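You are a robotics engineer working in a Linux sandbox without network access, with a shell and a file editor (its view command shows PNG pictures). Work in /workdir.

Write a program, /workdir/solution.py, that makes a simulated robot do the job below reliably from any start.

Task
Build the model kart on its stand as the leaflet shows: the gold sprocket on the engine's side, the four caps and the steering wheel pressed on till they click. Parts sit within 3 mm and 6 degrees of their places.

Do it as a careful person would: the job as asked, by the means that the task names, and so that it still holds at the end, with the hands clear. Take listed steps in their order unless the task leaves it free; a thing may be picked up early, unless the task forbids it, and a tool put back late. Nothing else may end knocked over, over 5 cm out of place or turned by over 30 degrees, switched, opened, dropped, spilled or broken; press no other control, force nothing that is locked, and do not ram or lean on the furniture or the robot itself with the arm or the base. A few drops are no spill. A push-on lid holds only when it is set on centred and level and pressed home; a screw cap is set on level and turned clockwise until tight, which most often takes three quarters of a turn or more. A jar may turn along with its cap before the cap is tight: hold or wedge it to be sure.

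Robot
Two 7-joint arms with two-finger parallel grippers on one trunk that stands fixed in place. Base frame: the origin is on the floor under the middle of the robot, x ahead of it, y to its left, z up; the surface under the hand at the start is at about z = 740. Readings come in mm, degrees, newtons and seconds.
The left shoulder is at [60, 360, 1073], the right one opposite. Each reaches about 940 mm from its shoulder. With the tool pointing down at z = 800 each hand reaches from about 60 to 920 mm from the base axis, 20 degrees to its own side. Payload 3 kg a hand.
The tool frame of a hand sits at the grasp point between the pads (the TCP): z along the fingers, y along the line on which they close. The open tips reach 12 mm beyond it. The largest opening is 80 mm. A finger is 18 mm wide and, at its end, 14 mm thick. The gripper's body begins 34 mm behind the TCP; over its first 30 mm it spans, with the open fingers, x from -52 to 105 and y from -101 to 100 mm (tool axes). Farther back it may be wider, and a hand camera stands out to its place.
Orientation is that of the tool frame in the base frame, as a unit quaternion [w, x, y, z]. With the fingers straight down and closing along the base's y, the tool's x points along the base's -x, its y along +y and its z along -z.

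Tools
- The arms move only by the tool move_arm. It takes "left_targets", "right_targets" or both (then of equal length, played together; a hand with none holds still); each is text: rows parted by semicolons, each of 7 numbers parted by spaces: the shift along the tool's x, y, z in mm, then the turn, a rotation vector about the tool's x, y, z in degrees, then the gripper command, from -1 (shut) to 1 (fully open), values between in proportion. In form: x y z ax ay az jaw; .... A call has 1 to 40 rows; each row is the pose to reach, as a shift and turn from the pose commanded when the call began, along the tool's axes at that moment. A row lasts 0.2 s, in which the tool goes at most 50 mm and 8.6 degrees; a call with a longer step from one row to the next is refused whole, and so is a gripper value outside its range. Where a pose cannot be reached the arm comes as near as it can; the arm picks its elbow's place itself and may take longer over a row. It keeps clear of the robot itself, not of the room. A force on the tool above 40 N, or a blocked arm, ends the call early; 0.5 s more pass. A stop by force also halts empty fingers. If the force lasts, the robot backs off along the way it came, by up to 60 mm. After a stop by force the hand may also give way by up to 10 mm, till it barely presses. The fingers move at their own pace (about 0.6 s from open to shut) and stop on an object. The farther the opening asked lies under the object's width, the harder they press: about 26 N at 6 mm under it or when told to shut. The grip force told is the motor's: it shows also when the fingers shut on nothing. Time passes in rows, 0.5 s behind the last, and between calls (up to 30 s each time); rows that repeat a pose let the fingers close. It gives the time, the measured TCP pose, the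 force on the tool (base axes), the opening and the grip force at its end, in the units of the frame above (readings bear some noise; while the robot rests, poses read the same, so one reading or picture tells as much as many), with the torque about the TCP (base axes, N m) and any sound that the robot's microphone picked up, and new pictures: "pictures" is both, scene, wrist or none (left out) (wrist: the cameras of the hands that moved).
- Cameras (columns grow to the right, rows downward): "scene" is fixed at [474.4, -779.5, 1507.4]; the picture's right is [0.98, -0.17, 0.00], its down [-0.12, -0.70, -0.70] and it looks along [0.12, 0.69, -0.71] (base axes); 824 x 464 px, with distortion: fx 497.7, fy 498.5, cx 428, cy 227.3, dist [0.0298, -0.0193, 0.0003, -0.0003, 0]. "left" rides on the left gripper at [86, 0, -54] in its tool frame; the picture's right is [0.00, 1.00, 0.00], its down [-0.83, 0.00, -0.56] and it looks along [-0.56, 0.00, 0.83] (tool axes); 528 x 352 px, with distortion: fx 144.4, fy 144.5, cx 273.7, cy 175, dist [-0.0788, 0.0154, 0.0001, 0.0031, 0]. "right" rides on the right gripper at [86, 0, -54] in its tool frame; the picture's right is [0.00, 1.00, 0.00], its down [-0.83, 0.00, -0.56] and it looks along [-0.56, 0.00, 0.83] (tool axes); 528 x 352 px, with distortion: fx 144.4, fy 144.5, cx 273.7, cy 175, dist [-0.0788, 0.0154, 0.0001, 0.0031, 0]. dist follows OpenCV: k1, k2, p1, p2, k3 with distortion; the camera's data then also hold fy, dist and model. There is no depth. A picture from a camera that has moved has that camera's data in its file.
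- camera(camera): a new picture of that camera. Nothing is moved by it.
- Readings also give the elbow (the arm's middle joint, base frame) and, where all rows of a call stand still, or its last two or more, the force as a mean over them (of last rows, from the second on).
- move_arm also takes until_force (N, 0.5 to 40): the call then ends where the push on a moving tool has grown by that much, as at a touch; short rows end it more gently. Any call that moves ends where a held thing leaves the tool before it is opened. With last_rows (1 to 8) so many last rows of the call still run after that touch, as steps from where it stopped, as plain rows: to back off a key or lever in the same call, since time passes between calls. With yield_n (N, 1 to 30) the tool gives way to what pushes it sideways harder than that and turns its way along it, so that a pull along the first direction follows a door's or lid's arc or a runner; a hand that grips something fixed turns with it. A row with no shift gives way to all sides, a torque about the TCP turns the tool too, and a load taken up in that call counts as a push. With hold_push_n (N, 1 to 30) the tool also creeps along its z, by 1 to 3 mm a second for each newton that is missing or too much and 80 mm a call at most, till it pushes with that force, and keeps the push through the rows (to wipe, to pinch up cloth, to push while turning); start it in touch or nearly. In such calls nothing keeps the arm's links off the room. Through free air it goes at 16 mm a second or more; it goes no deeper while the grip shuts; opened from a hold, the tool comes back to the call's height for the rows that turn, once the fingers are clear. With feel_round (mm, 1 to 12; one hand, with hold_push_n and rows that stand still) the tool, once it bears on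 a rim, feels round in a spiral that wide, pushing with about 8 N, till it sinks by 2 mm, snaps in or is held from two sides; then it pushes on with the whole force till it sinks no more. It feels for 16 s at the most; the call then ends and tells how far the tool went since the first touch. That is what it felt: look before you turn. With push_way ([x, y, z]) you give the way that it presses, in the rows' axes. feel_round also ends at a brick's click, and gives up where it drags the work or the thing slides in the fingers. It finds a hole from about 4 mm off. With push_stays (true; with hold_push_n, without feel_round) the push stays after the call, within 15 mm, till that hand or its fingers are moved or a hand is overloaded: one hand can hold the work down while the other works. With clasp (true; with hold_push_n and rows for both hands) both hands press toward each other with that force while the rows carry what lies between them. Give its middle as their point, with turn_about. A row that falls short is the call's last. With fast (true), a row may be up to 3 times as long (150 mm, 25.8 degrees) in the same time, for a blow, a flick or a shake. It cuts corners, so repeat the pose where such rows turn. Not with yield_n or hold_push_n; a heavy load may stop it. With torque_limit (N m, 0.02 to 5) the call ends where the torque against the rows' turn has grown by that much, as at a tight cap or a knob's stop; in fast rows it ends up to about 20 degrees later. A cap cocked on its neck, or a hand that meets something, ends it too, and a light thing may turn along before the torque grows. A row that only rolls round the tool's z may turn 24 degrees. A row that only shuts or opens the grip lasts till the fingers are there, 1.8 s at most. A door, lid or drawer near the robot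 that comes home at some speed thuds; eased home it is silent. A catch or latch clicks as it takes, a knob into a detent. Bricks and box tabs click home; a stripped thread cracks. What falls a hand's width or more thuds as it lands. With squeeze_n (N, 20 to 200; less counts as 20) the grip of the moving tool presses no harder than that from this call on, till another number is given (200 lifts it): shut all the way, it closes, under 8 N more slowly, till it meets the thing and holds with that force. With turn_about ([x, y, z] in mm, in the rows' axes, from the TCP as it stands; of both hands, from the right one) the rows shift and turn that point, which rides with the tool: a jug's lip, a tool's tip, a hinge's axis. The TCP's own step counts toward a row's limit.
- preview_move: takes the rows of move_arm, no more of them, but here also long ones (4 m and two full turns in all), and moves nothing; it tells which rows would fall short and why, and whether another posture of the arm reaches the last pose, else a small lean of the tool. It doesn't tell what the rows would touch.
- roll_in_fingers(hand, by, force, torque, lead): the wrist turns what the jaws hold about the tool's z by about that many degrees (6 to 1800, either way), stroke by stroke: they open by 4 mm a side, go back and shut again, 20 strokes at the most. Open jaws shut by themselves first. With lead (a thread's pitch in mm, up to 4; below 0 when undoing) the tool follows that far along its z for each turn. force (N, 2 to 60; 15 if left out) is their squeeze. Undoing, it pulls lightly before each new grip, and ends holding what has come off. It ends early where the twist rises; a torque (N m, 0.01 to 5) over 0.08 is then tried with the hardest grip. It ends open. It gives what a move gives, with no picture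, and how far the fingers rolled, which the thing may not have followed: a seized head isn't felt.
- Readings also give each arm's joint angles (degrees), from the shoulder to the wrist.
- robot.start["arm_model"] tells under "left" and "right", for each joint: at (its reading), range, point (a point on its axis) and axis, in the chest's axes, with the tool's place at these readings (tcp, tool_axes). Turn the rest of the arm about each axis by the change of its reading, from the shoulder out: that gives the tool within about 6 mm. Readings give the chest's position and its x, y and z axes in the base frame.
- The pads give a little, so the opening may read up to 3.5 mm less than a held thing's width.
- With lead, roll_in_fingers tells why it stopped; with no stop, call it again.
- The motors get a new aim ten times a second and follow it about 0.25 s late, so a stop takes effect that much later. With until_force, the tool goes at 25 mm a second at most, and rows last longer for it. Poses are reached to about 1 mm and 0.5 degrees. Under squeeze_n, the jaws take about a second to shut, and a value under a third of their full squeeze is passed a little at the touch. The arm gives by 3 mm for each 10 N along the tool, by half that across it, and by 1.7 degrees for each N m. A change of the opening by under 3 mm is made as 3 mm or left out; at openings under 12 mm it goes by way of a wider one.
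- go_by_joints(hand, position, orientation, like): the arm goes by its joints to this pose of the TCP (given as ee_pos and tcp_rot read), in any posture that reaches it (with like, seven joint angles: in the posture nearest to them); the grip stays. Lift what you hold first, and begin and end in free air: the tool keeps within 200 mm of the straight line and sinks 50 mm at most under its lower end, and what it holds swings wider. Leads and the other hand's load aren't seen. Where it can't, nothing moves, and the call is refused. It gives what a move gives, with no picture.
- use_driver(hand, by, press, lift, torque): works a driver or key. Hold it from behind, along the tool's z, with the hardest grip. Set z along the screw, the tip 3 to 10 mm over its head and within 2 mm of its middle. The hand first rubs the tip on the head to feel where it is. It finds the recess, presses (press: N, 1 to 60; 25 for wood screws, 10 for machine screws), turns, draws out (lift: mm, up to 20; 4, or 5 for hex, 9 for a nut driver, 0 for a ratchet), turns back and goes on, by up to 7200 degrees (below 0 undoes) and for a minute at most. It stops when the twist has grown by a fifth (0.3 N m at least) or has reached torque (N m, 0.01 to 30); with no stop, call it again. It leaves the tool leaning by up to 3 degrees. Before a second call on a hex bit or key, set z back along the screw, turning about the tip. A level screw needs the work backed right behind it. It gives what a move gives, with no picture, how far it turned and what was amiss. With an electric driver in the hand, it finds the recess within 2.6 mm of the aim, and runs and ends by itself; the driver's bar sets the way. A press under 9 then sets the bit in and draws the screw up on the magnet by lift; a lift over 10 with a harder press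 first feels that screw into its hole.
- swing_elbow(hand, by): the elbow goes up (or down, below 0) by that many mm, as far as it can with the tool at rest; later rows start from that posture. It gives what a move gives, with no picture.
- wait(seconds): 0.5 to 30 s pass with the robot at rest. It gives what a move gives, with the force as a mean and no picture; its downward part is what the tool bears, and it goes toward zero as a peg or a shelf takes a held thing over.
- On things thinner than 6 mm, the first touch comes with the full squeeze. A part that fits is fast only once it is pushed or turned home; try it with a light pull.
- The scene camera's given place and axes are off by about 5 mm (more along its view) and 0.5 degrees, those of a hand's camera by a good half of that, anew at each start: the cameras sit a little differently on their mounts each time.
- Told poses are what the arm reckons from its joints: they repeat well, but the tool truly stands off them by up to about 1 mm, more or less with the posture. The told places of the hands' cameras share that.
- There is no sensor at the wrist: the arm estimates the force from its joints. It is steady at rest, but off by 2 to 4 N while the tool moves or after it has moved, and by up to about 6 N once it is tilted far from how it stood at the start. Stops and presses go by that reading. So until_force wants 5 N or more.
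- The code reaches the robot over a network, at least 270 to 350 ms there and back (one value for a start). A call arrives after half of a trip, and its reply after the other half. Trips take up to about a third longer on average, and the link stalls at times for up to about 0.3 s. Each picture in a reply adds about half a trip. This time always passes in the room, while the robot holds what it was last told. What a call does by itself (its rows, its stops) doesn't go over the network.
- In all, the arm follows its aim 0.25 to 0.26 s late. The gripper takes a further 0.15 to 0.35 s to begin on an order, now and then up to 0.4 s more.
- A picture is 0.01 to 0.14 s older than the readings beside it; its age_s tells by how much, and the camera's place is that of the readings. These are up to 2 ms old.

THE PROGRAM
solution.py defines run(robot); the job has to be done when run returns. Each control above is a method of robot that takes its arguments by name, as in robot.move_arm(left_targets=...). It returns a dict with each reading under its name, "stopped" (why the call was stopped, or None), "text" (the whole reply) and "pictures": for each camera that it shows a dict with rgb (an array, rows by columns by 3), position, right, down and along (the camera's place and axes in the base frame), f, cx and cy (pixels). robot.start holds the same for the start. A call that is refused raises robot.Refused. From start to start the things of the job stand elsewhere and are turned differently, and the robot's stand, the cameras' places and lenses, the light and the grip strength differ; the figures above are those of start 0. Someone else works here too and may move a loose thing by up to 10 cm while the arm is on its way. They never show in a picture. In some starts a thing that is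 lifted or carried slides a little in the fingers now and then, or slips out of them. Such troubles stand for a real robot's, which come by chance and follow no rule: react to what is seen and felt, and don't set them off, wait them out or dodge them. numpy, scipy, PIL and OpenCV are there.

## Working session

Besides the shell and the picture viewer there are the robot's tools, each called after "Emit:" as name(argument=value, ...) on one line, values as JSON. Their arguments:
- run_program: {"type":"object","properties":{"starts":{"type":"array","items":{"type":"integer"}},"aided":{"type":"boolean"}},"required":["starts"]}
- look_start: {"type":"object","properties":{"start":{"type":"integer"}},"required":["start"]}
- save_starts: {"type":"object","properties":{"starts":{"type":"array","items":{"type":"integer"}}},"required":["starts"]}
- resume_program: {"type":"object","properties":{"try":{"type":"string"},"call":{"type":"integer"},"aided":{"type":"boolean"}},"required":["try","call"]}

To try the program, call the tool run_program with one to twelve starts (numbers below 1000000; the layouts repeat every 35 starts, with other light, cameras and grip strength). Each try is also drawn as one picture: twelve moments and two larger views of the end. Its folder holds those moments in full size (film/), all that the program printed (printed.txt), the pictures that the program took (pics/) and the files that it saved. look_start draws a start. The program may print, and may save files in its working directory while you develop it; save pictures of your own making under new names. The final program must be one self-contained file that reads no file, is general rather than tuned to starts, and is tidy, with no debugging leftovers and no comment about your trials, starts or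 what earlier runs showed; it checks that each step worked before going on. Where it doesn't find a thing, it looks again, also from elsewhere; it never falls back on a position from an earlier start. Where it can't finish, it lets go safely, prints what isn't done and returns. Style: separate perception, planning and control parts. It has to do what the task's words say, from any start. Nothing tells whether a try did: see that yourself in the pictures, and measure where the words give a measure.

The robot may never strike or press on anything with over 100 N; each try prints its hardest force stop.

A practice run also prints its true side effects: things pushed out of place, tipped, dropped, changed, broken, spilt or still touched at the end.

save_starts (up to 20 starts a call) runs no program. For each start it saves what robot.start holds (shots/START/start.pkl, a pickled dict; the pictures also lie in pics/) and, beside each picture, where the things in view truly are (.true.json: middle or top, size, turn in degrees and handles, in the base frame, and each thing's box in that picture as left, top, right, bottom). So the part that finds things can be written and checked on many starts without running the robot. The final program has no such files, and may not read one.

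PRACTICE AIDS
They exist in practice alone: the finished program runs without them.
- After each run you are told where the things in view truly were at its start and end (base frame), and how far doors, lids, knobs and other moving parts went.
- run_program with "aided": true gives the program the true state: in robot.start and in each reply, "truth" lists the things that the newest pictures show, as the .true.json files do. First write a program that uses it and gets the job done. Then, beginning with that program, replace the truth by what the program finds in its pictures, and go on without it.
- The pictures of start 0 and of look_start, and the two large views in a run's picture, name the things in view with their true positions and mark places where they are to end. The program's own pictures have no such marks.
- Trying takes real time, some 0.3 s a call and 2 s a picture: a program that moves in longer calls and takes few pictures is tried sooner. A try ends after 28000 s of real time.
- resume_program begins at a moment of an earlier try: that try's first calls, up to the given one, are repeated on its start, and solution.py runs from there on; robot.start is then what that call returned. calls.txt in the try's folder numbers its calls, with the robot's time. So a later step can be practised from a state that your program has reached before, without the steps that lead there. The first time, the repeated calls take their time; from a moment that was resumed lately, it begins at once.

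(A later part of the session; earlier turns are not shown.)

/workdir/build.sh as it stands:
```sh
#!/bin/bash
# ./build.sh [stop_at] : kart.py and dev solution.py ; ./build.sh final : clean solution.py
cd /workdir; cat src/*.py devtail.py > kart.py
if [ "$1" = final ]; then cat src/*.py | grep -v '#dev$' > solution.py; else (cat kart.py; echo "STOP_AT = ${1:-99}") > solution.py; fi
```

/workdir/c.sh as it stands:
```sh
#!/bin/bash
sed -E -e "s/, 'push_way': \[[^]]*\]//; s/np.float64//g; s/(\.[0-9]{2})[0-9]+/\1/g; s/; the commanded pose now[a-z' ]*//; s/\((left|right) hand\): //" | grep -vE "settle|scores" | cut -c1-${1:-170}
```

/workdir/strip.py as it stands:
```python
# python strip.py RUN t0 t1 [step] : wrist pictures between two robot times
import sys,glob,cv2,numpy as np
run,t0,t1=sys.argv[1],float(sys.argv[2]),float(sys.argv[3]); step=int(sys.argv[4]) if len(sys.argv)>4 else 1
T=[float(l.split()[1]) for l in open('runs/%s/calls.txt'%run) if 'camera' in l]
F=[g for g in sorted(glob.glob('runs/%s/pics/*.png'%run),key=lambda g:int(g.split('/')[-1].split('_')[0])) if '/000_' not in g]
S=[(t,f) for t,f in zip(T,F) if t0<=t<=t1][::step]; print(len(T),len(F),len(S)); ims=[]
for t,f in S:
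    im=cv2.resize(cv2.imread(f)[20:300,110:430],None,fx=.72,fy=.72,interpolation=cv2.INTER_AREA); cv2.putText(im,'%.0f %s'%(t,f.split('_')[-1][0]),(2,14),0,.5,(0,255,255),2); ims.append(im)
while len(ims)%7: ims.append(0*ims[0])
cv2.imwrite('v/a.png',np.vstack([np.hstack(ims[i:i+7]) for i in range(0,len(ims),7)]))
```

View /workdir/v/a.png

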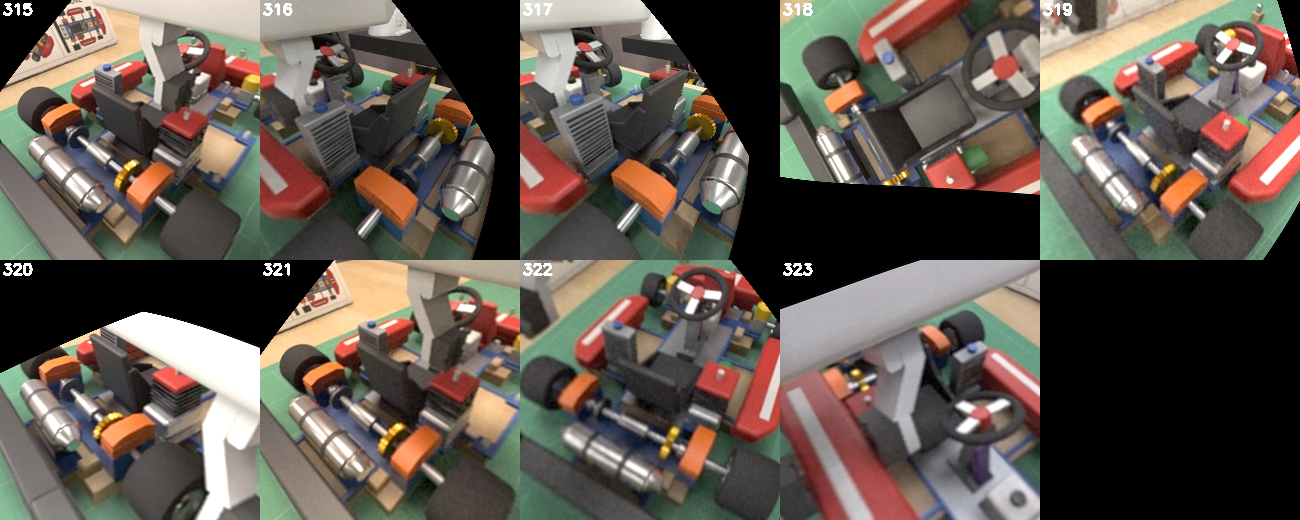

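View /workdir/runs/056_start310/film.png

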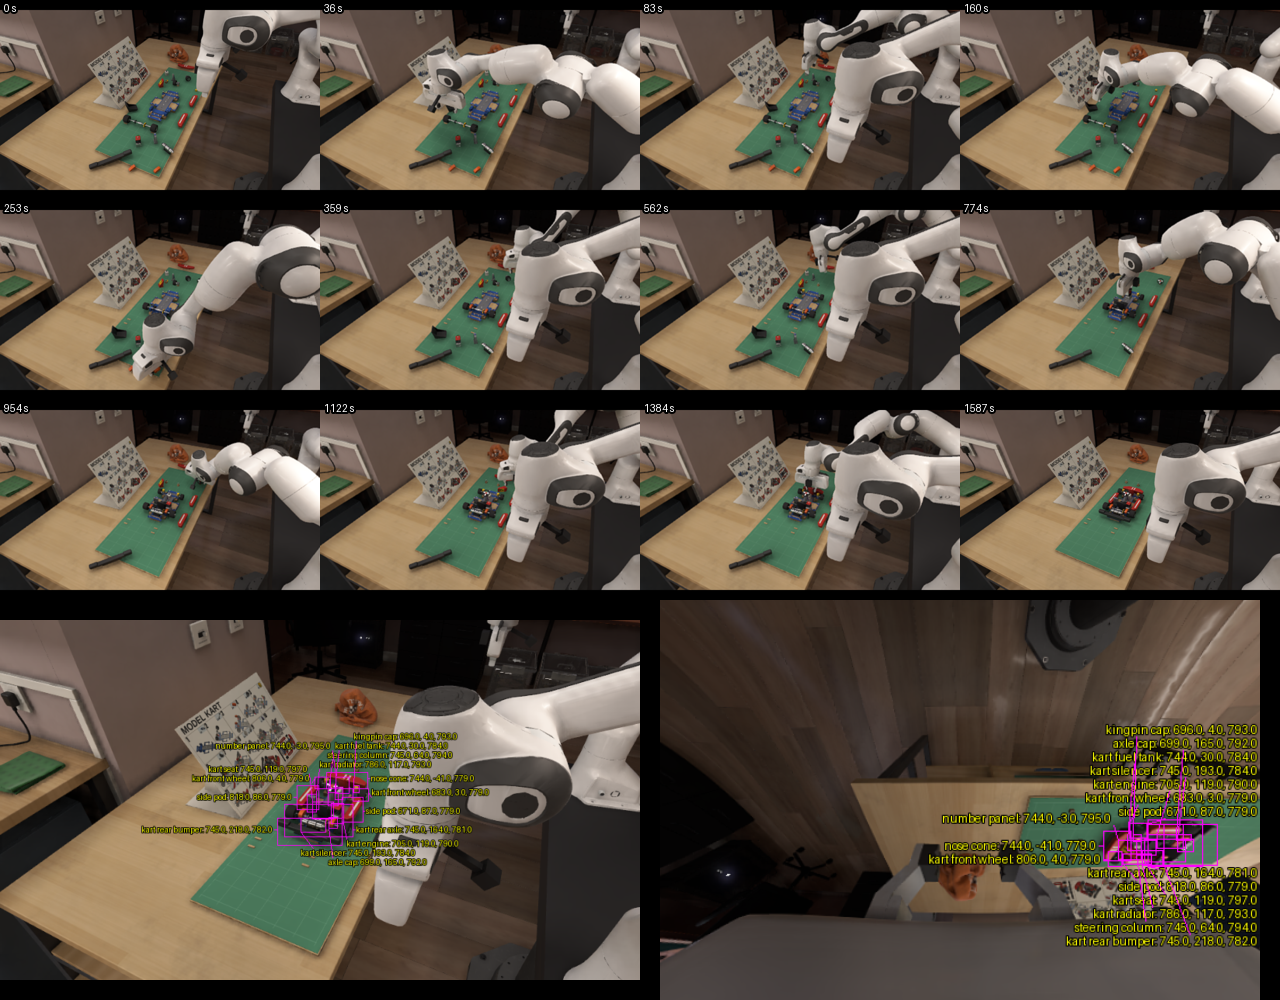

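```bash
cd /workdir && ./build.sh && cat sum.sh ev.sh
```

```text
#!/bin/bash
# sum.sh PREFIX: one line per run + gold check + unusual events
python endpics.py $1
for d in runs/$1*; do echo ${d:5} snaps $(grep -o "snap" $d/log.txt | wc -l) pops $(grep -o "'pop" $d/log.txt | wc -l) slips $(grep -c "^SLIP" $d/log.txt) leant $(grep -c leant $d/log.txt) pickfail $(grep -c "pick failed" $d/log.txt) plans $(grep -c "^plan" $d/log.txt) 40N $(grep -c "40 N" $d/log.txt); done
./ev.sh $1 130 14 | grep -vE "elbow|fueltank inspect|missing \[\]|make way|regrasp|SLIP|fell|^==.*plans (19|20) "
#!/bin/bash
# ./ev.sh RUNPREFIX : events of interest
for d in runs/$1*; do
  echo "== $d snaps $(grep -c "snap'" $d/log.txt) plans $(grep -c '^plan' $d/log.txt) $(grep '^END' $d/log.txt)"
  awk '/^   #/{n=$1} /^=====/{k=$2$3} /^(SLIP|fell|hindered|make room|make way|elbow|pick failed|go failed|replanning|hand over|Traceback|plan .* None$|examine .* None$)|inspect.* False|40 N|thud|blocked|pop|missing \[./{print n,k,$0} /^plan [a-z ]* \(.[a-z]*., False/{print n,k,"regrasp",$0}' $d/log.txt | sed -E 's/ survey .* missing/ missing/; s/regrasp plan [a-z ]*\(.([lr])[a-z]*., False, ([TF])[a-z]*, ([0-9.]*).*/regrasp \1 \2 \3/; s/ at [-0-9. ]*yaw.*//; s/ +#[0-9]+ t[0-9]+ move//; s/->.*(40 N|thud|blocked).*/\1/' | ./c.sh ${2:-100} | head -${3:-14}
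done
```

Emit:
run_program(starts=[310,323], aided=true)

```text
start 310: the program ran to its end; ended at 1434 s after 658 calls; force stops 0; side effects: none; picture: runs/058_start310/film.png
truly, at the start (base frame, mm): kart rear axle middle [793.0, 285.0, 770.0], turned -90.0 degrees; kart front wheel middle [718.0, -228.0, 768.0], turned 43.0 degrees; side pod middle [606.0, 168.0, 761.0], turned -90.0 degrees; kart front wheel middle [763.0, -135.0, 769.0], turned -90.0 degrees; side pod middle [605.0, -8.0, 761.0], turned -90.0 degrees; kart seat middle [902.0, 195.0, 779.0], turned -136.0 degrees; kart engine middle [744.0, 385.0, 772.0], turned -58.0 degrees; kart radiator middle [675.0, 345.0, 775.0], turned -144.0 degrees; kart silencer middle [600.0, 371.0, 766.0], turned -111.0 degrees; steering column middle [808.0, -189.0, 776.0], turned -92.0 degrees; kart fuel tank middle [877.0, -231.0, 766.0], turned -52.0 degrees; number panel middle [850.0, -82.0, 777.0], turned 45.0 degrees; nose cone middle [789.0, -389.0, 751.0], turned 92.0 degrees; kart rear bumper middle [802.0, 516.0, 761.0], turned -45.0 degrees; axle cap middle [702.0, 509.0, 753.0], turned 59.0 degrees; axle cap middle [601.0, 476.0, 756.0], turned -114.0 degrees
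truly, at the end (base frame, mm): kart rear axle middle [742.0, 164.0, 781.0], turned -90.0 degrees; kart front wheel middle [803.0, 2.0, 779.0], turned -90.0 degrees; side pod middle [668.0, 87.0, 779.0], turned 89.0 degrees; kart front wheel middle [680.0, 3.0, 779.0], turned 90.0 degrees; side pod middle [816.0, 85.0, 779.0], turned -91.0 degrees; kart seat middle [743.0, 119.0, 797.0], turned -90.0 degrees; kart engine middle [703.0, 118.0, 790.0], turned -91.0 degrees; kart radiator middle [783.0, 116.0, 793.0], turned 90.0 degrees; kart silencer middle [743.0, 193.0, 784.0], turned -90.0 degrees; steering column middle [742.0, 63.0, 794.0], turned -90.0 degrees; kart fuel tank middle [741.0, 30.0, 784.0], turned -91.0 degrees; number panel middle [742.0, -3.0, 795.0], turned -91.0 degrees; nose cone middle [741.0, -42.0, 779.0], turned -90.0 degrees; kart rear bumper middle [743.0, 217.0, 782.0], turned -90.0 degrees; axle cap middle [697.0, 164.0, 792.0], turned -91.0 degrees; kingpin cap middle [693.0, 3.0, 793.0], turned 87.0 degrees
The kart is built.

start 323: the program ran to its end; ended at 1272 s after 577 calls; force stops 0; side effects: none; picture: runs/058_start323/film.png
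truly, at the start (base frame, mm): kart rear axle middle [793.0, 85.0, 770.0], turned -90.0 degrees; kart front wheel middle [850.0, -335.0, 769.0], turned -90.0 degrees; side pod middle [567.0, 131.0, 753.0], turned -98.0 degrees; kart front wheel middle [874.0, -261.0, 768.0], turned -122.0 degrees; side pod middle [606.0, -208.0, 761.0], turned -90.0 degrees; kart seat middle [861.0, 177.0, 779.0], turned -90.0 degrees; kart engine middle [771.0, 149.0, 772.0], turned 86.0 degrees; kart radiator middle [655.0, 332.0, 747.0], turned -100.0 degrees; kart silencer middle [690.0, 203.0, 766.0], turned 141.0 degrees; steering column middle [817.0, -410.0, 776.0], turned 60.0 degrees; kart fuel tank middle [869.0, -399.0, 766.0], turned 171.0 degrees; number panel middle [733.0, -418.0, 777.0], turned -29.0 degrees; nose cone middle [722.0, -555.0, 759.0], turned 29.0 degrees; kart rear bumper middle [768.0, 297.0, 764.0], turned 73.0 degrees; axle cap middle [563.0, -173.0, 747.0], turned -93.0 degrees; kingpin cap middle [808.0, -268.0, 756.0], turned -49.0 degrees
truly, at the end (base frame, mm): kart rear axle middle [745.0, -35.0, 781.0], turned -90.0 degrees; kart front wheel middle [806.0, -195.0, 779.0], turned -90.0 degrees; side pod middle [671.0, -113.0, 779.0], turned 90.0 degrees; kart front wheel middle [683.0, -195.0, 779.0], turned 90.0 degrees; side pod middle [818.0, -113.0, 779.0], turned -90.0 degrees; kart seat middle [745.0, -79.0, 797.0], turned -90.0 degrees; kart engine middle [705.0, -81.0, 790.0], turned -90.0 degrees; kart radiator middle [786.0, -81.0, 793.0], turned -90.0 degrees; kart silencer middle [745.0, -5.0, 784.0], turned -90.0 degrees; steering column middle [744.0, -136.0, 794.0], turned -90.0 degrees; kart fuel tank middle [745.0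, -169.0, 784.0], turned 90.0 degrees; number panel middle [745.0, -202.0, 795.0], turned -90.0 degrees; nose cone middle [745.0, -240.0, 779.0], turned -90.0 degrees; kart rear bumper middle [744.0, 19.0, 782.0], turned -90.0 degrees; axle cap middle [791.0, -35.0, 792.0], turned 90.0 degrees; kingpin cap middle [793.0, -196.0, 793.0], turned -64.0 degrees
The kart is built.
```

```bash
cd /workdir && export OMP_NUM_THREADS=1 OPENBLAS_NUM_THREADS=1 && cp v/final_c.py solution.py && ./ev.sh 058 110 22; python - <<'E'
# number of picks and lay-downs can't be read from the final build; list picture gaps instead
for r in ['056_start310']:
    L=[l.split() for l in open('/workdir/runs/%s/calls.txt'%r)]
    t=[float(l[1]) for l in L]
    print([(L[i][0],t[i],round(t[i]-t[i-1])) for i in range(1,len(L)) if t[i]-t[i-1]>14])
E
```

```text
== runs/058_start310 snaps 5 plans 24 END real 799 cpu 159
#66  missing []
#66 rearaxle make way? seat 8.9 False
#86 rearaxle make way? side pod 1.2 False
#185 frontwheel make way? side pod 1.1 False
#243 kingpincap pick failed 14.6 15.07
#257 kingpincap pick failed 14.6 15.07
#279 kingpincap pick failed 14.3 15.07
#425 silencer SLIP
#506 nosecone make way? number panel None False
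#575 rearbumper make way? side pod 3.8 False
== runs/058_start323 snaps 5 plans 22 END real 692 cpu 134
#66  missing []
#136 frontwheel make way? front wheel 1.6 False
#136 frontwheel make way? kingpin cap 1.7 False
#159 frontwheel make way? side pod 0.9 False
#238 seat pick failed 58.5 44.40
#252 seat SLIP
#295 radiator regrasp l F 4.8
[('67', 151.2, 36), ('518', 1141.6, 19), ('553', 1230.2, 23), ('576', 1302.3, 25)]
```

```bash
cd /workdir && awk '/#232 /,/#300 /' runs/058_start310/log.txt | grep -v "settle\| pic " | cut -c1-215 | head -70
```

```text
   #232 t502 move r 1r  -> [792.9, 3.9, 799.8] F[0.3, 0.7, 2.1] w26.0  
   #233 t504 move r 4r  -> [792.9, 4.0, 824.6] F[-0.4, 0.7, -1.0] w26.0  
== checkpoint 233 fitted 6 real 271 cpu 61 MB 442
===== kingpin cap
   #234 t507 move r 7r  -> [820.2, -85.5, 828.7] F[-0.2, -0.9, 0.4] w79.6  
   #236 t510 move r 6r  -> [878.4, -189.1, 835.2] F[1.6, -1.0, -0.2] w79.6  
examine kingpin cap (1.57, array([0.6, 1. ]), 'at 837.4 -150.6 755.8 yaw -15 tilt 0 TRUE n cap [-0.4  0.6  0.2] yaw -174.0 tilt 0')
plan kingpin cap ('right', True, False, 2.7, 15.070543537920457, 29.070543537920457, 26.070543537920457, '[837.2 -151.4 765.0 | -102.3 132.8 13.5]', '[0.0 0.9 15.3 | 119.3 119.3 -15.7]')
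   #238 t514 move r 8r  -> [837.3, -151.0, 823.3] F[0.3, -0.8, -0.2] w29.1  
   #239 t516 move r 8r {'until_force': 14.0} -> [837.0, -150.8, 789.5] F[0.3, 0.4, 0.4] w29.1  
confirm [0.1 -0.4 0.1 | 0.2 0.1 0.0] 0.52 [0.0 -0.1 0.1 | 0.0 -0.0 0.0] 0.61 at 837.4 -150.4 755.9 yaw 165 tilt 0 TRUE n cap [-0.4  0.4  0.1] yaw -174.0 tilt 0
   #241 t519 move r 8r {'until_force': 7.0} -> [837.3, -150.7, 764.3] F[1.5, -0.6, 2.0] w29.1  
reach True [-0.1 0.1 0.3 | -0.2 -0.1 0.0]
   #242 t520 move r 1r  -> [835.5, -150.3, 764.3] F[-6.3, -1.1, 2.7] w14.6  
grip 14.6 15.070543537920457
   #243 t522 move r 6r {'until_force': 14.0} -> [835.2, -150.6, 764.4] F[-3.5, -0.6, 1.7] w14.6 row 5 (right hand): TOUCH; the commanded pose now lies on the row's li 
pick failed 14.6 15.070543537920457
   #244 t524 move r 1r  -> [835.2, -150.7, 764.4] F[0.4, -0.7, 1.4] w28.6  
   #245 t526 move r 3r  -> [838.6, -151.4, 789.4] F[0.4, -1.2, -1.4] w28.6  
   #246 t531 move r 18r  -> [802.8, -209.8, 842.3] F[1.0, -0.6, 0.8] w79.8  
   #247 t533 move r 5r {'until_force': 14.0} -> [802.9, -210.0, 825.0] F[0.8, 0.8, 2.3] w79.8  
   #249 t535 move r 5r  -> [802.3, -90.3, 838.1] F[1.8, -0.7, 0.4] w79.8  
   #250 t537 move r 4r {'until_force': 14.0} -> [802.6, -91.1, 825.5] F[1.5, -0.4, 0.7] w79.8  
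examine kingpin cap (1.41, array([2.5, 1.3]), 'at 835.0 -149.9 755.8 yaw -112 tilt 0 TRUE n cap [ 0.  -0.1  0.2] yaw -176.0 tilt 0')
plan kingpin cap ('right', True, False, 4.4, 15.070543537920457, 29.070543537920457, 26.070543537920457, '[834.7 -150.7 764.9 | -100.3 134.1 13.2]', '[0.0 0.9 15.3 | 119.3 119.3 -15.7]')
   #252 t543 move r 17r  -> [835.1, -150.6, 837.9] F[0.0, 0.9, 0.1] w28.6  
   #253 t546 move r 11r {'until_force': 14.0} -> [834.6, -150.0, 789.8] F[0.1, -0.9, 1.1] w28.6  
confirm [-0.1 -0.0 -0.3 | 0.1 0.2 0.0] 0.58 [0.0 0.0 -0.2 | 0.0 -0.0 -0.0] 0.66 at 834.9 -149.9 755.6 yaw 164 tilt 0 TRUE n cap [ 0.1 -0.1  0.4] yaw -176.0 tilt 0
   #255 t549 move r 8r {'until_force': 7.0} -> [834.6, -150.2, 764.3] F[1.5, -0.6, 1.7] w28.6  
reach True [-0.1 0.2 -0.1 | -0.2 0.2 -0.2]
   #256 t550 move r 1r  -> [834.4, -150.3, 764.4] F[0.2, -1.2, 1.3] w14.8  
grip 14.8 15.070543537920457
   #257 t552 move r 5r {'until_force': 14.0} -> [833.3, -151.3, 765.1] F[-7.2, -2.8, 0.0] w14.6 row 4 (right hand): TOUCH; the commanded pose now lies on the row's li 
pick failed 14.6 15.070543537920457
   #258 t554 move r 1r  -> [833.4, -151.2, 765.3] F[0.2, -0.2, -0.1] w28.6  
   #259 t556 move r 3r  -> [837.0, -149.8, 789.1] F[0.2, -0.3, 0.4] w28.6  
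   #260 t560 move r 14r  -> [850.2, -95.5, 835.4] F[0.5, -0.6, 1.2] w80.1  
   #262 t563 move r 5r  -> [852.3, -214.7, 839.3] F[0.4, 0.7, 0.9] w80.1  
   #263 t564 move r 4r {'until_force': 14.0} -> [851.5, -213.2, 827.2] F[0.2, 0.8, 2.0] w80.1  
examine kingpin cap (1.52, array([2.1, 0.3]), 'at 833.5 -151.4 755.8 yaw 179 tilt 0 TRUE n cap [-0.5  0.4  0.2] yaw -175.0 tilt 0')
plan kingpin cap ('right', True, False, 4.8, 15.070543537920457, 29.070543537920457, 26.070543537920457, '[833.0 -152.1 765.0 | -81.8 145.1 10.8]', '[0.0 -0.9 15.3 | -119.3 119.3 15.7]')
   #265 t575 move r 9r  -> [833.3, -152.3, 823.8] F[2.2, -0.8, -0.7] w28.9  
   #266 t577 move r 8r {'until_force': 14.0} -> [833.2, -151.7, 788.7] F[0.7, -0.1, 1.6] w28.9  
confirm [0.0 0.0 0.0 | 0.0 0.0 0.0] 0.0 [0.1 0.1 -0.1 | 0.0 -0.0 -0.0] 0.65 at 833.6 -151.3 755.7 yaw -31 tilt 0
   #268 t584 move r 21r  -> [798.0, -210.4, 841.9] F[1.2, 0.8, -0.2] w80.1  
   #269 t585 move r 5r {'until_force': 14.0} -> [799.0, -210.2, 825.7] F[0.2, 0.2, 0.7] w80.1  
   #271 t588 move r 5r  -> [799.6, -91.7, 838.5] F[0.1, -0.6, 0.1] w80.1  
   #272 t590 move r 4r {'until_force': 14.0} -> [798.0, -91.6, 824.7] F[1.5, 0.9, 2.9] w80.1  
examine kingpin cap (1.45, array([0.5, 0.7]), 'at 833.3 -151.0 755.7 yaw -2 tilt 0 TRUE n cap [-0.3 -0.   0.3] yaw -175.0 tilt 0')
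plan kingpin cap ('right', True, False, 6.6, 15.071053345753171, 29.07105334575317, 26.07105334575317, '[833.2 -151.4 764.9 | -107.2 137.0 7.0]', '[-0.0 0.4 15.4 | 123.4 123.4 -8.1]')
   #274 t602 move r 16r  -> [833.4, -151.2, 839.9] F[-0.2, 0.2, 0.8] w29.1  
   #275 t605 move r 12r {'until_force': 14.0} -> [832.4, -150.7, 789.0] F[1.3, 0.7, 1.2] w29.1  
confirm [-0.0 -0.3 -0.1 | -0.0 0.3 -0.0] 0.58 [0.0 -0.2 -0.1 | -0.0 -0.0 -0.0] 0.67 at 833.3 -150.8 755.6 yaw 166 tilt 0 TRUE n cap [-0.3 -0.2  0.4] yaw -175.0 tilt 0
   #277 t608 move r 8r {'until_force': 7.0} -> [834.0, -151.3, 764.3] F[-0.5, 0.6, 0.1] w29.1  
reach True [0.3 -0.8 -0.0 | 0.1 -0.0 -0.2]
   #278 t609 move r 1r  -> [833.8, -151.2, 764.2] F[-1.2, 1.3, 0.3] w14.3  
grip 14.3 15.071053345753171
   #279 t611 move r 6r {'until_force': 14.0} -> [831.5, -152.4, 764.7] F[-7.9, -1.7, 2.8] w14.3 row 4 (right hand): TOUCH; the commanded pose now lies on the row's li 
pick failed 14.3 15.071053345753171
   #280 t613 move r 1r  -> [831.6, -152.4, 764.8] F[1.0, 1.1, 1.3] w29.1  
   #281 t614 move r 3r  -> [835.3, -150.1, 789.9] F[1.2, -0.5, -1.7] w29.1  
   #282 t619 move r 15r  -> [849.1, -96.1, 835.2] F[0.6, 0.0, 0.9] w80.1  
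   #284 t621 move r 5r  -> [850.0, -215.7, 837.6] F[0.1, -0.3, 1.8] w80.1  
   #285 t623 move r 4r {'until_force': 14.0} -> [850.0, -214.8, 827.5] F[0.2, -0.4, 2.3] w80.1  
examine kingpin cap (1.49, array([2.4, 1. ]), 'at 831.6 -152.7 755.8 yaw -178 tilt 0 TRUE n cap [-0.6  0.7  0.2] yaw -175.0 tilt 0')
plan kingpin cap ('right', True, False, 4.1, 15.071053345753171, 29.07105334575317, 26.07105334575317, '[831.6 -153.1 765.1 | -124.4 -122.5 -8.2]', '[-0.0 0.4 15.4 | 123.4 -123.4 8.1]')
   #287 t628 move r 16r  -> [832.5, -152.5, 843.8] F[1.4, -0.9, -0.3] w29.4  
   #288 t632 move r 12r {'until_force': 14.0} -> [831.3, -152.7, 789.6] F[1.4, 1.1, 1.4] w29.4  
confirm [0.3 -0.2 -0.2 | -0.0 0.4 0.0] 0.67 [0.2 -0.2 -0.1 | -0.0 0.0 0.0] 0.65 at 831.5 -152.5 755.7 yaw 179 tilt 0 TRUE n cap [-0.5  0.5  0.3] yaw -175.0 tilt 0
   #290 t635 move r 8r {'until_force': 7.0} -> [831.8, -152.3, 764.8] F[0.1, 0.2, 1.4] w29.4  
```

```bash
cd /workdir && python - <<'E'
import glob,re,collections
runs=[d for d in sorted(glob.glob('runs/0*')) if int(d[5:8])>=44 and glob.glob(d+'/log.txt')]
C=collections.Counter(); worst=collections.Counter(); N=collections.Counter(); slips=[]
for d in runs:
    L=open(d+'/log.txt').read()
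    if 'survey' not in L: continue
    slips.append(len(re.findall(r'^SLIP',L,re.M)))
    for blk in L.split('===== ')[1:]:
        k=blk.split('\n')[0]; N[k]+=1
        lines=[l for l in blk.split('\n')]
        n=0
        for i,l in enumerate(lines):
            if l.startswith('pick failed'):
                why='lift' if lines[i-2].startswith('grip') else 'reach' if lines[i-1].startswith('reach') else 'width'
                C[k,why]+=1; n+=1
        worst[k]=max(worst[k],n)
print(len(slips),'tries; with slips',sum(s>0 for s in slips),'max',max(slips))
print(sorted(C.items())); print({k:v for k,v in worst.items() if v})
E
```

```text
65 tries; with slips 21 max 5
[(('axle cap', 'width'), 1), (('kingpin cap', 'lift'), 4), (('radiator', 'width'), 1), (('rear bumper', 'lift'), 1), (('seat', 'reach'), 1), (('side pod', 'lift'), 2), (('silencer', 'reach'), 1), (('steering wheel', 'reach'), 1)]
{'axle cap': 1, 'kingpin cap': 3, 'seat': 1, 'radiator': 1, 'silencer': 1, 'steering wheel': 1, 'rear bumper': 1, 'side pod': 1}
```

```bash
cd /workdir && python strip.py 056_start310 470 1010 && cp v/a.png v/b.png && python strip.py 056_start310 1010 1500
```

```text
220 220 74
220 220 59
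```

View /workdir/v/b.png

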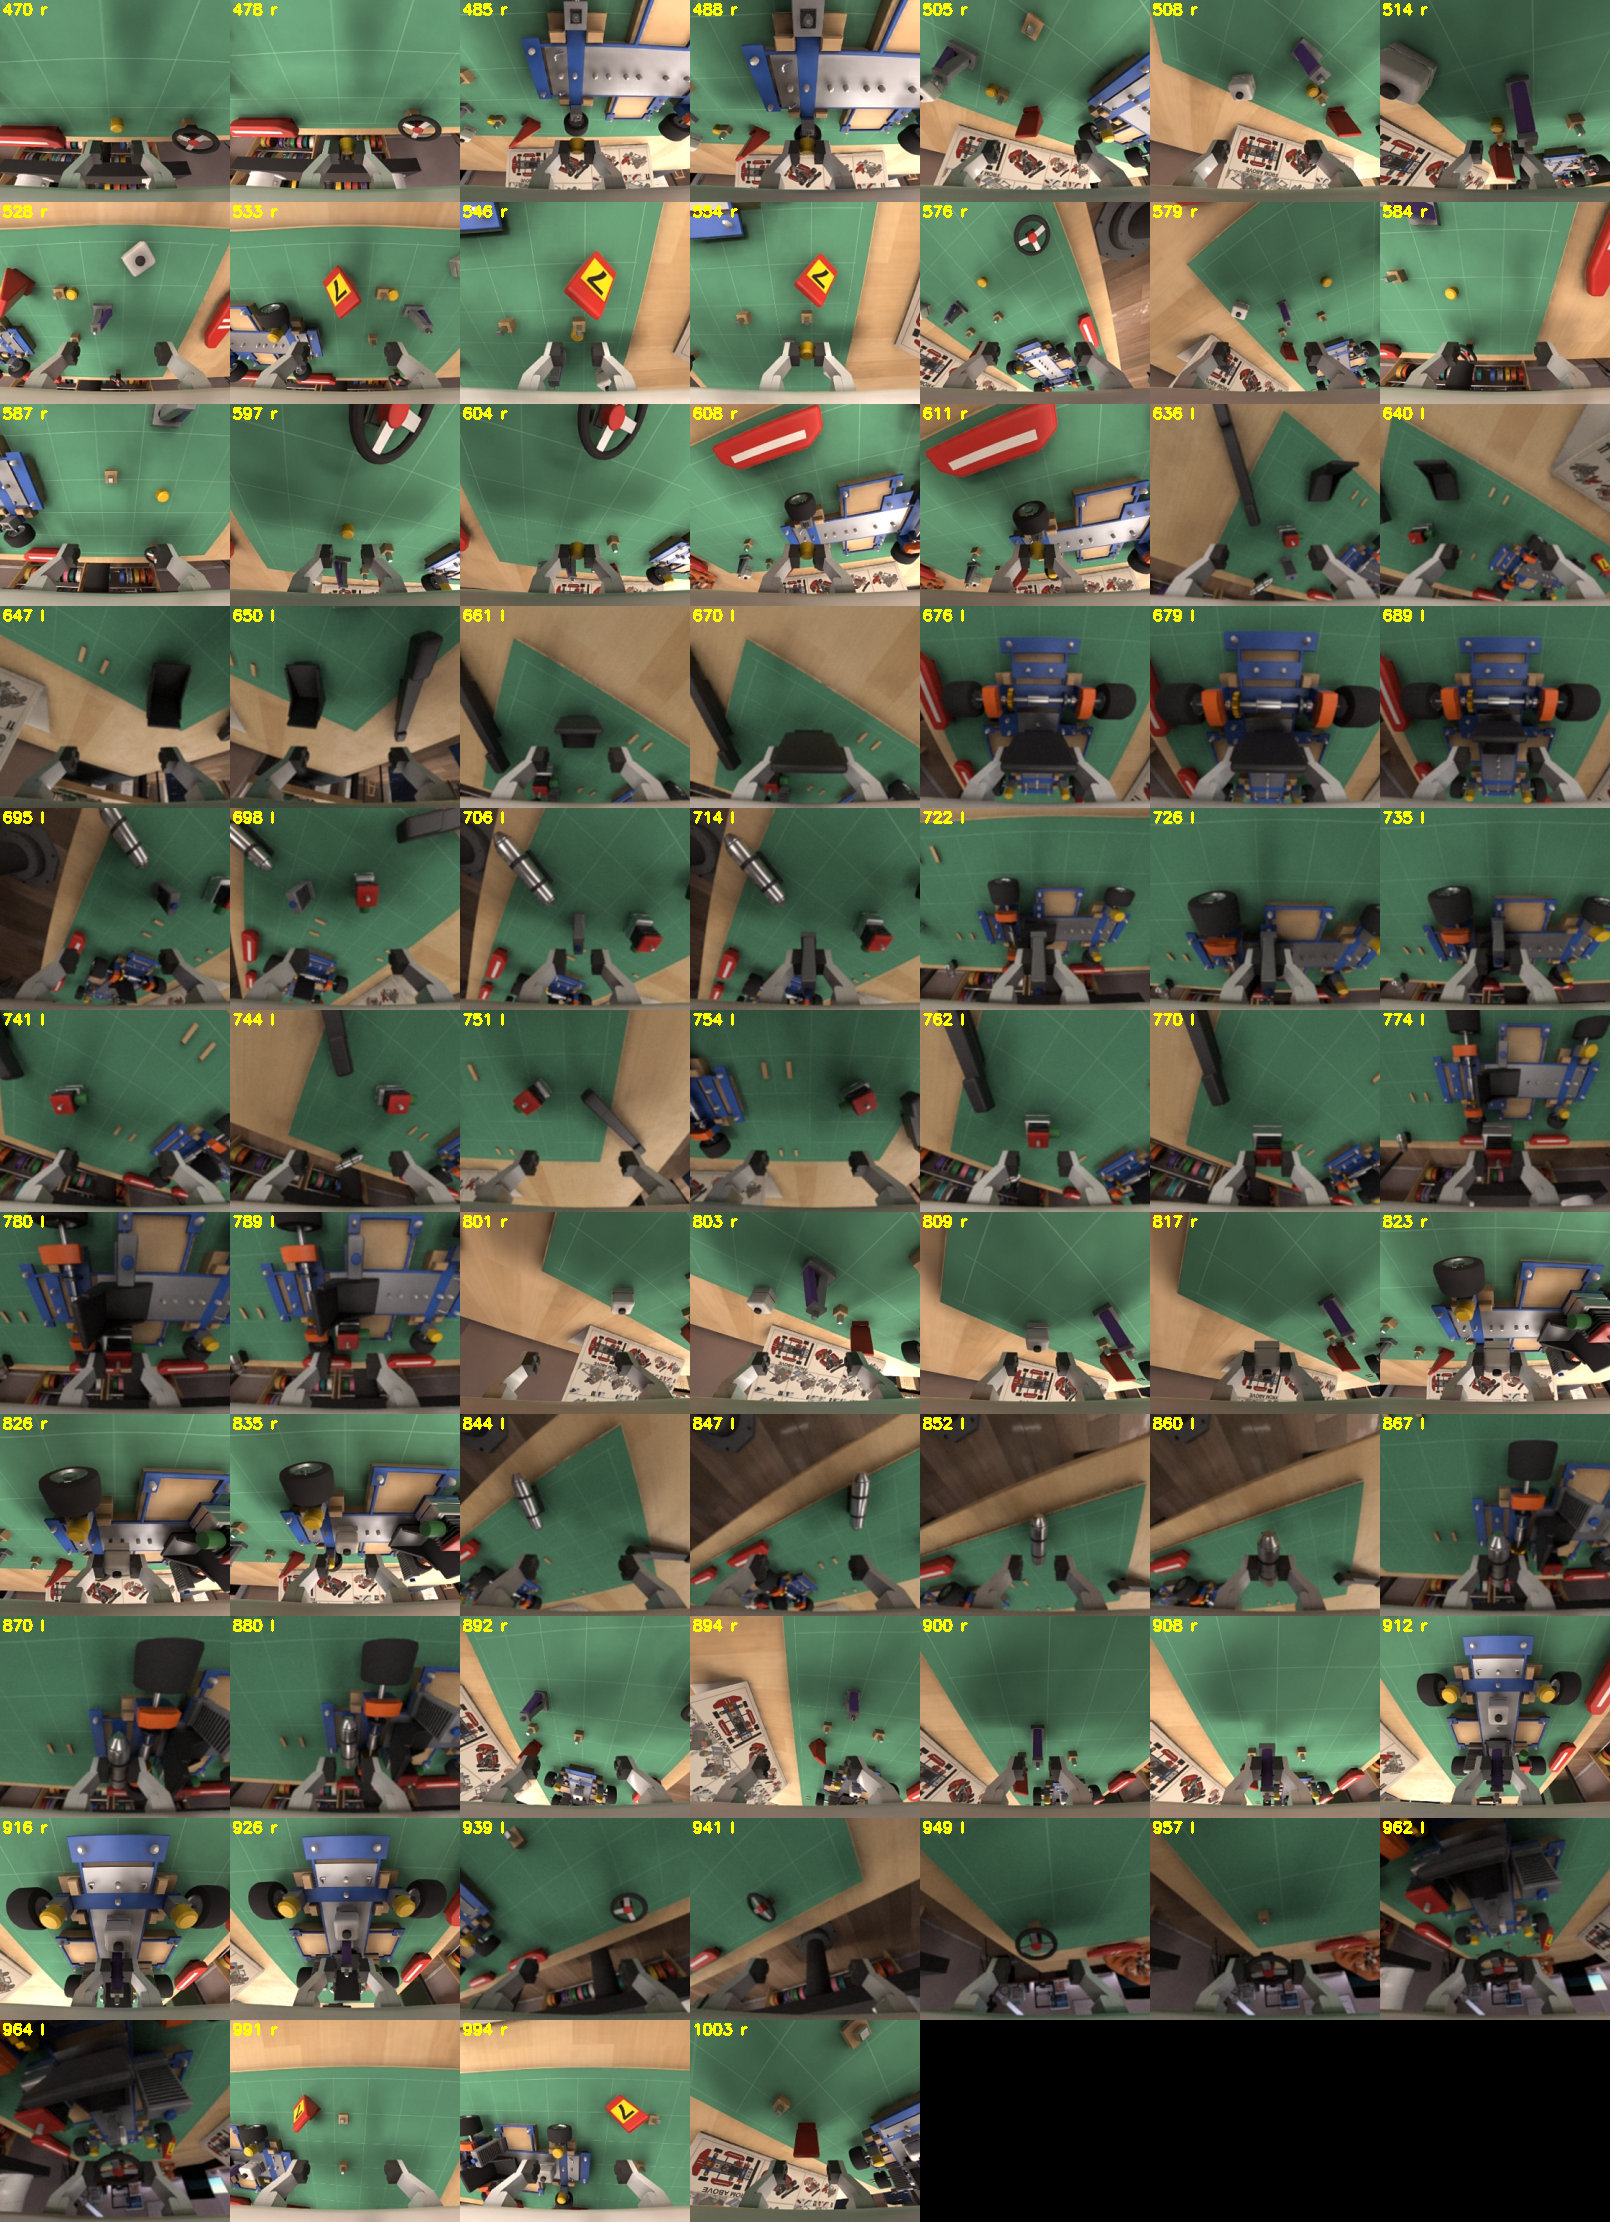

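View /workdir/v/a.png

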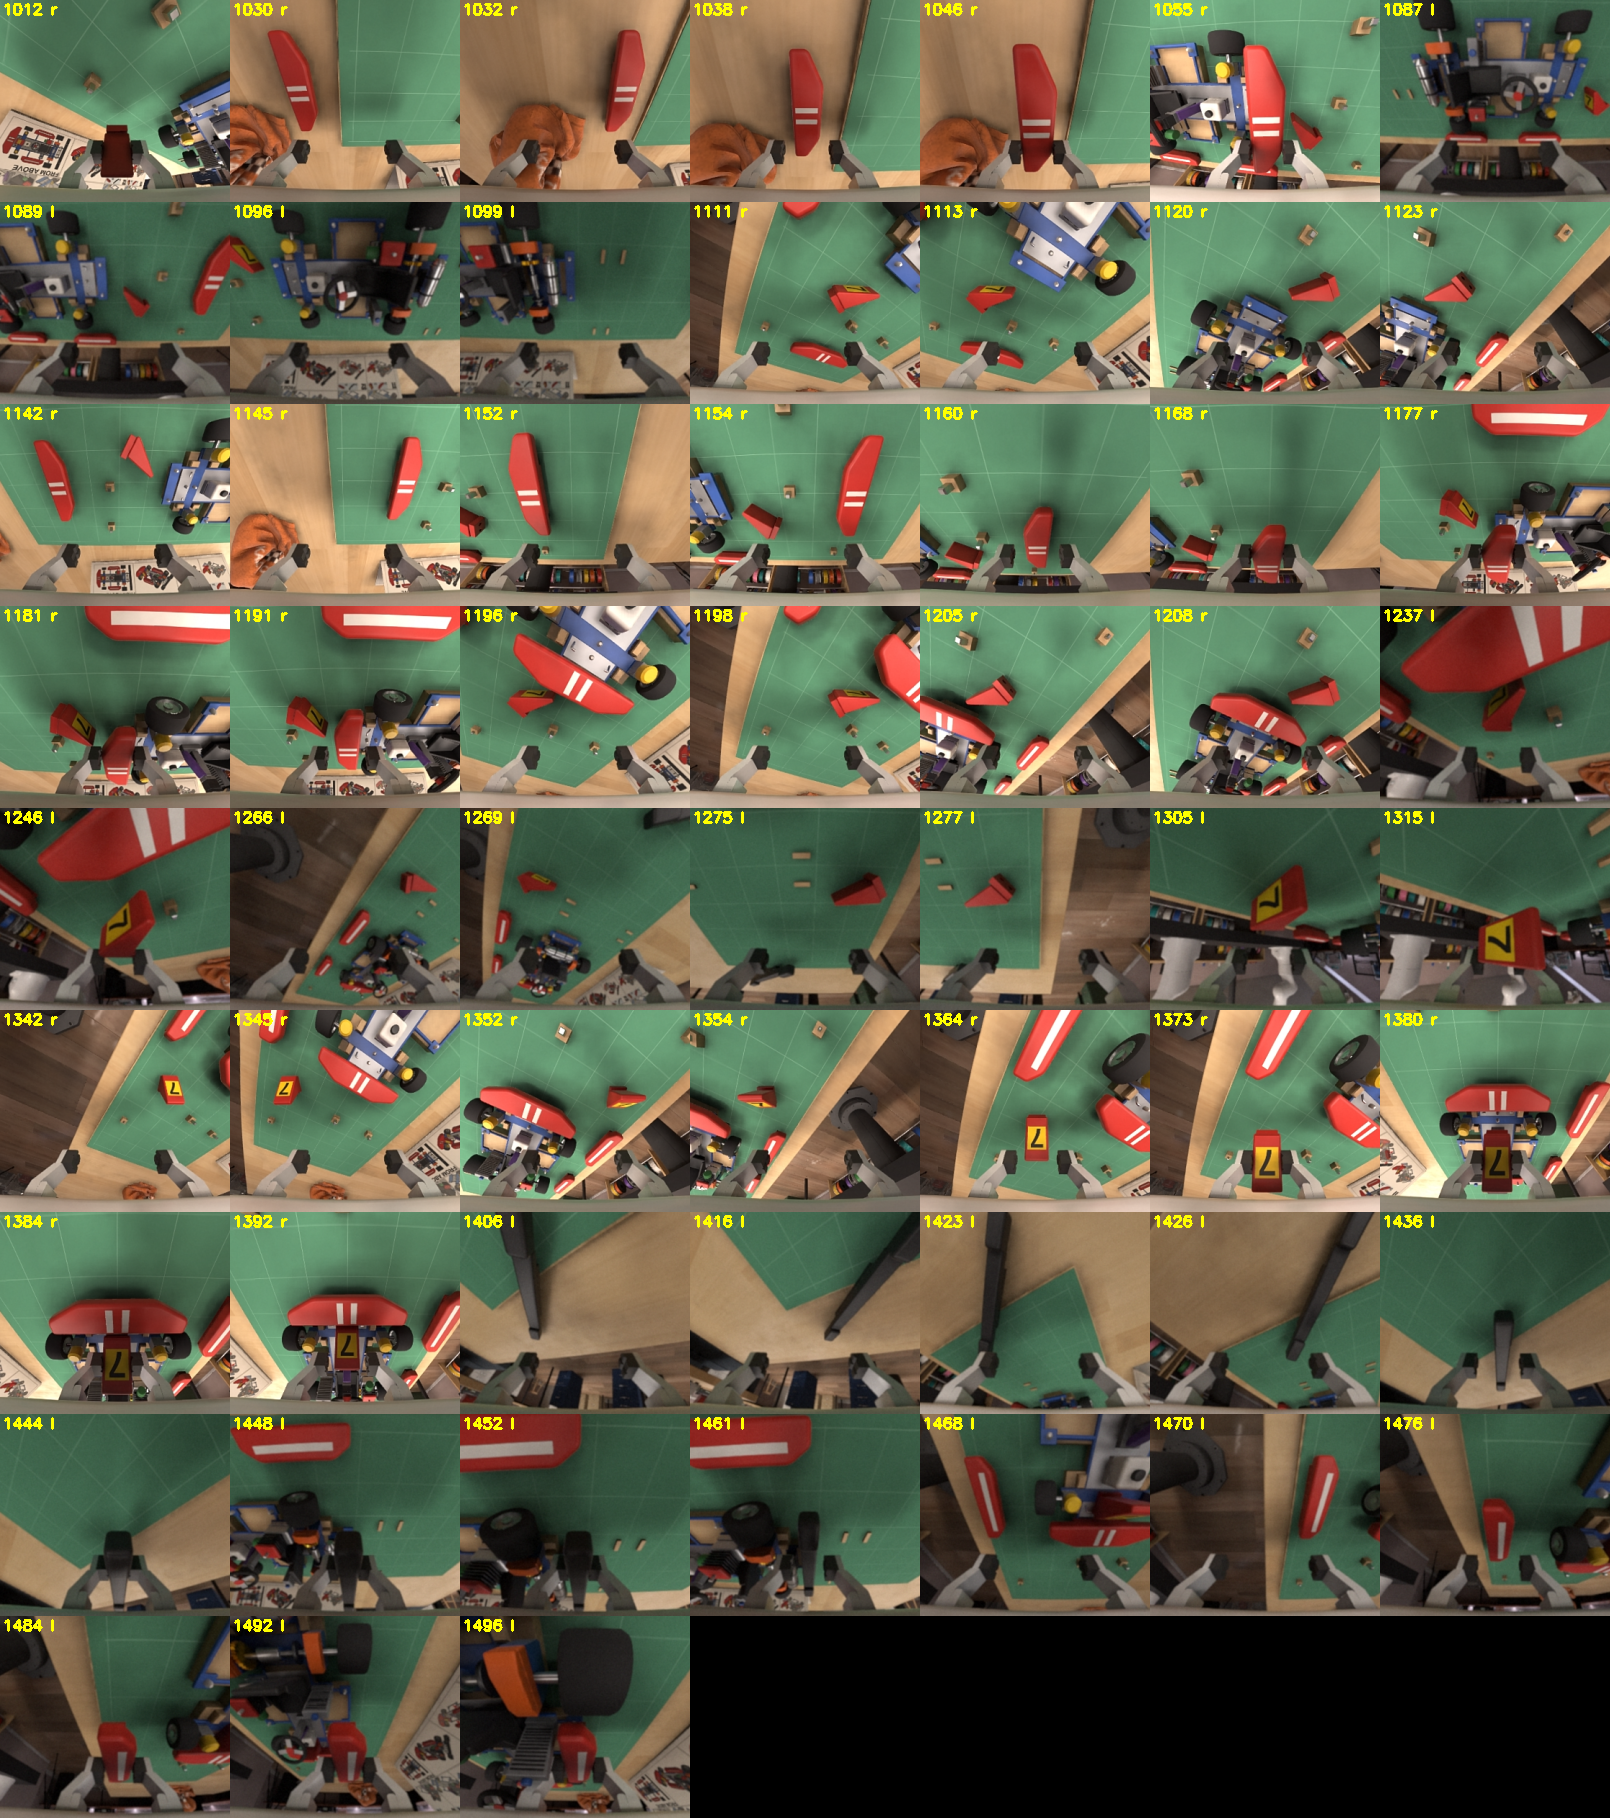

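```bash
cd /workdir && rm -f resume.txt && cmp solution.py runs/057_start323/solution.py && cmp solution.py runs/056_start306/solution.py && python -m py_compile solution.py && python lint.py && echo "solution.py is the validated clean build"
```

```text
unused globals []
unused methods [] unused attrs []
unknown attrs ['append', 'values']
lines 2936 long []
solution.py is the validated clean build
```

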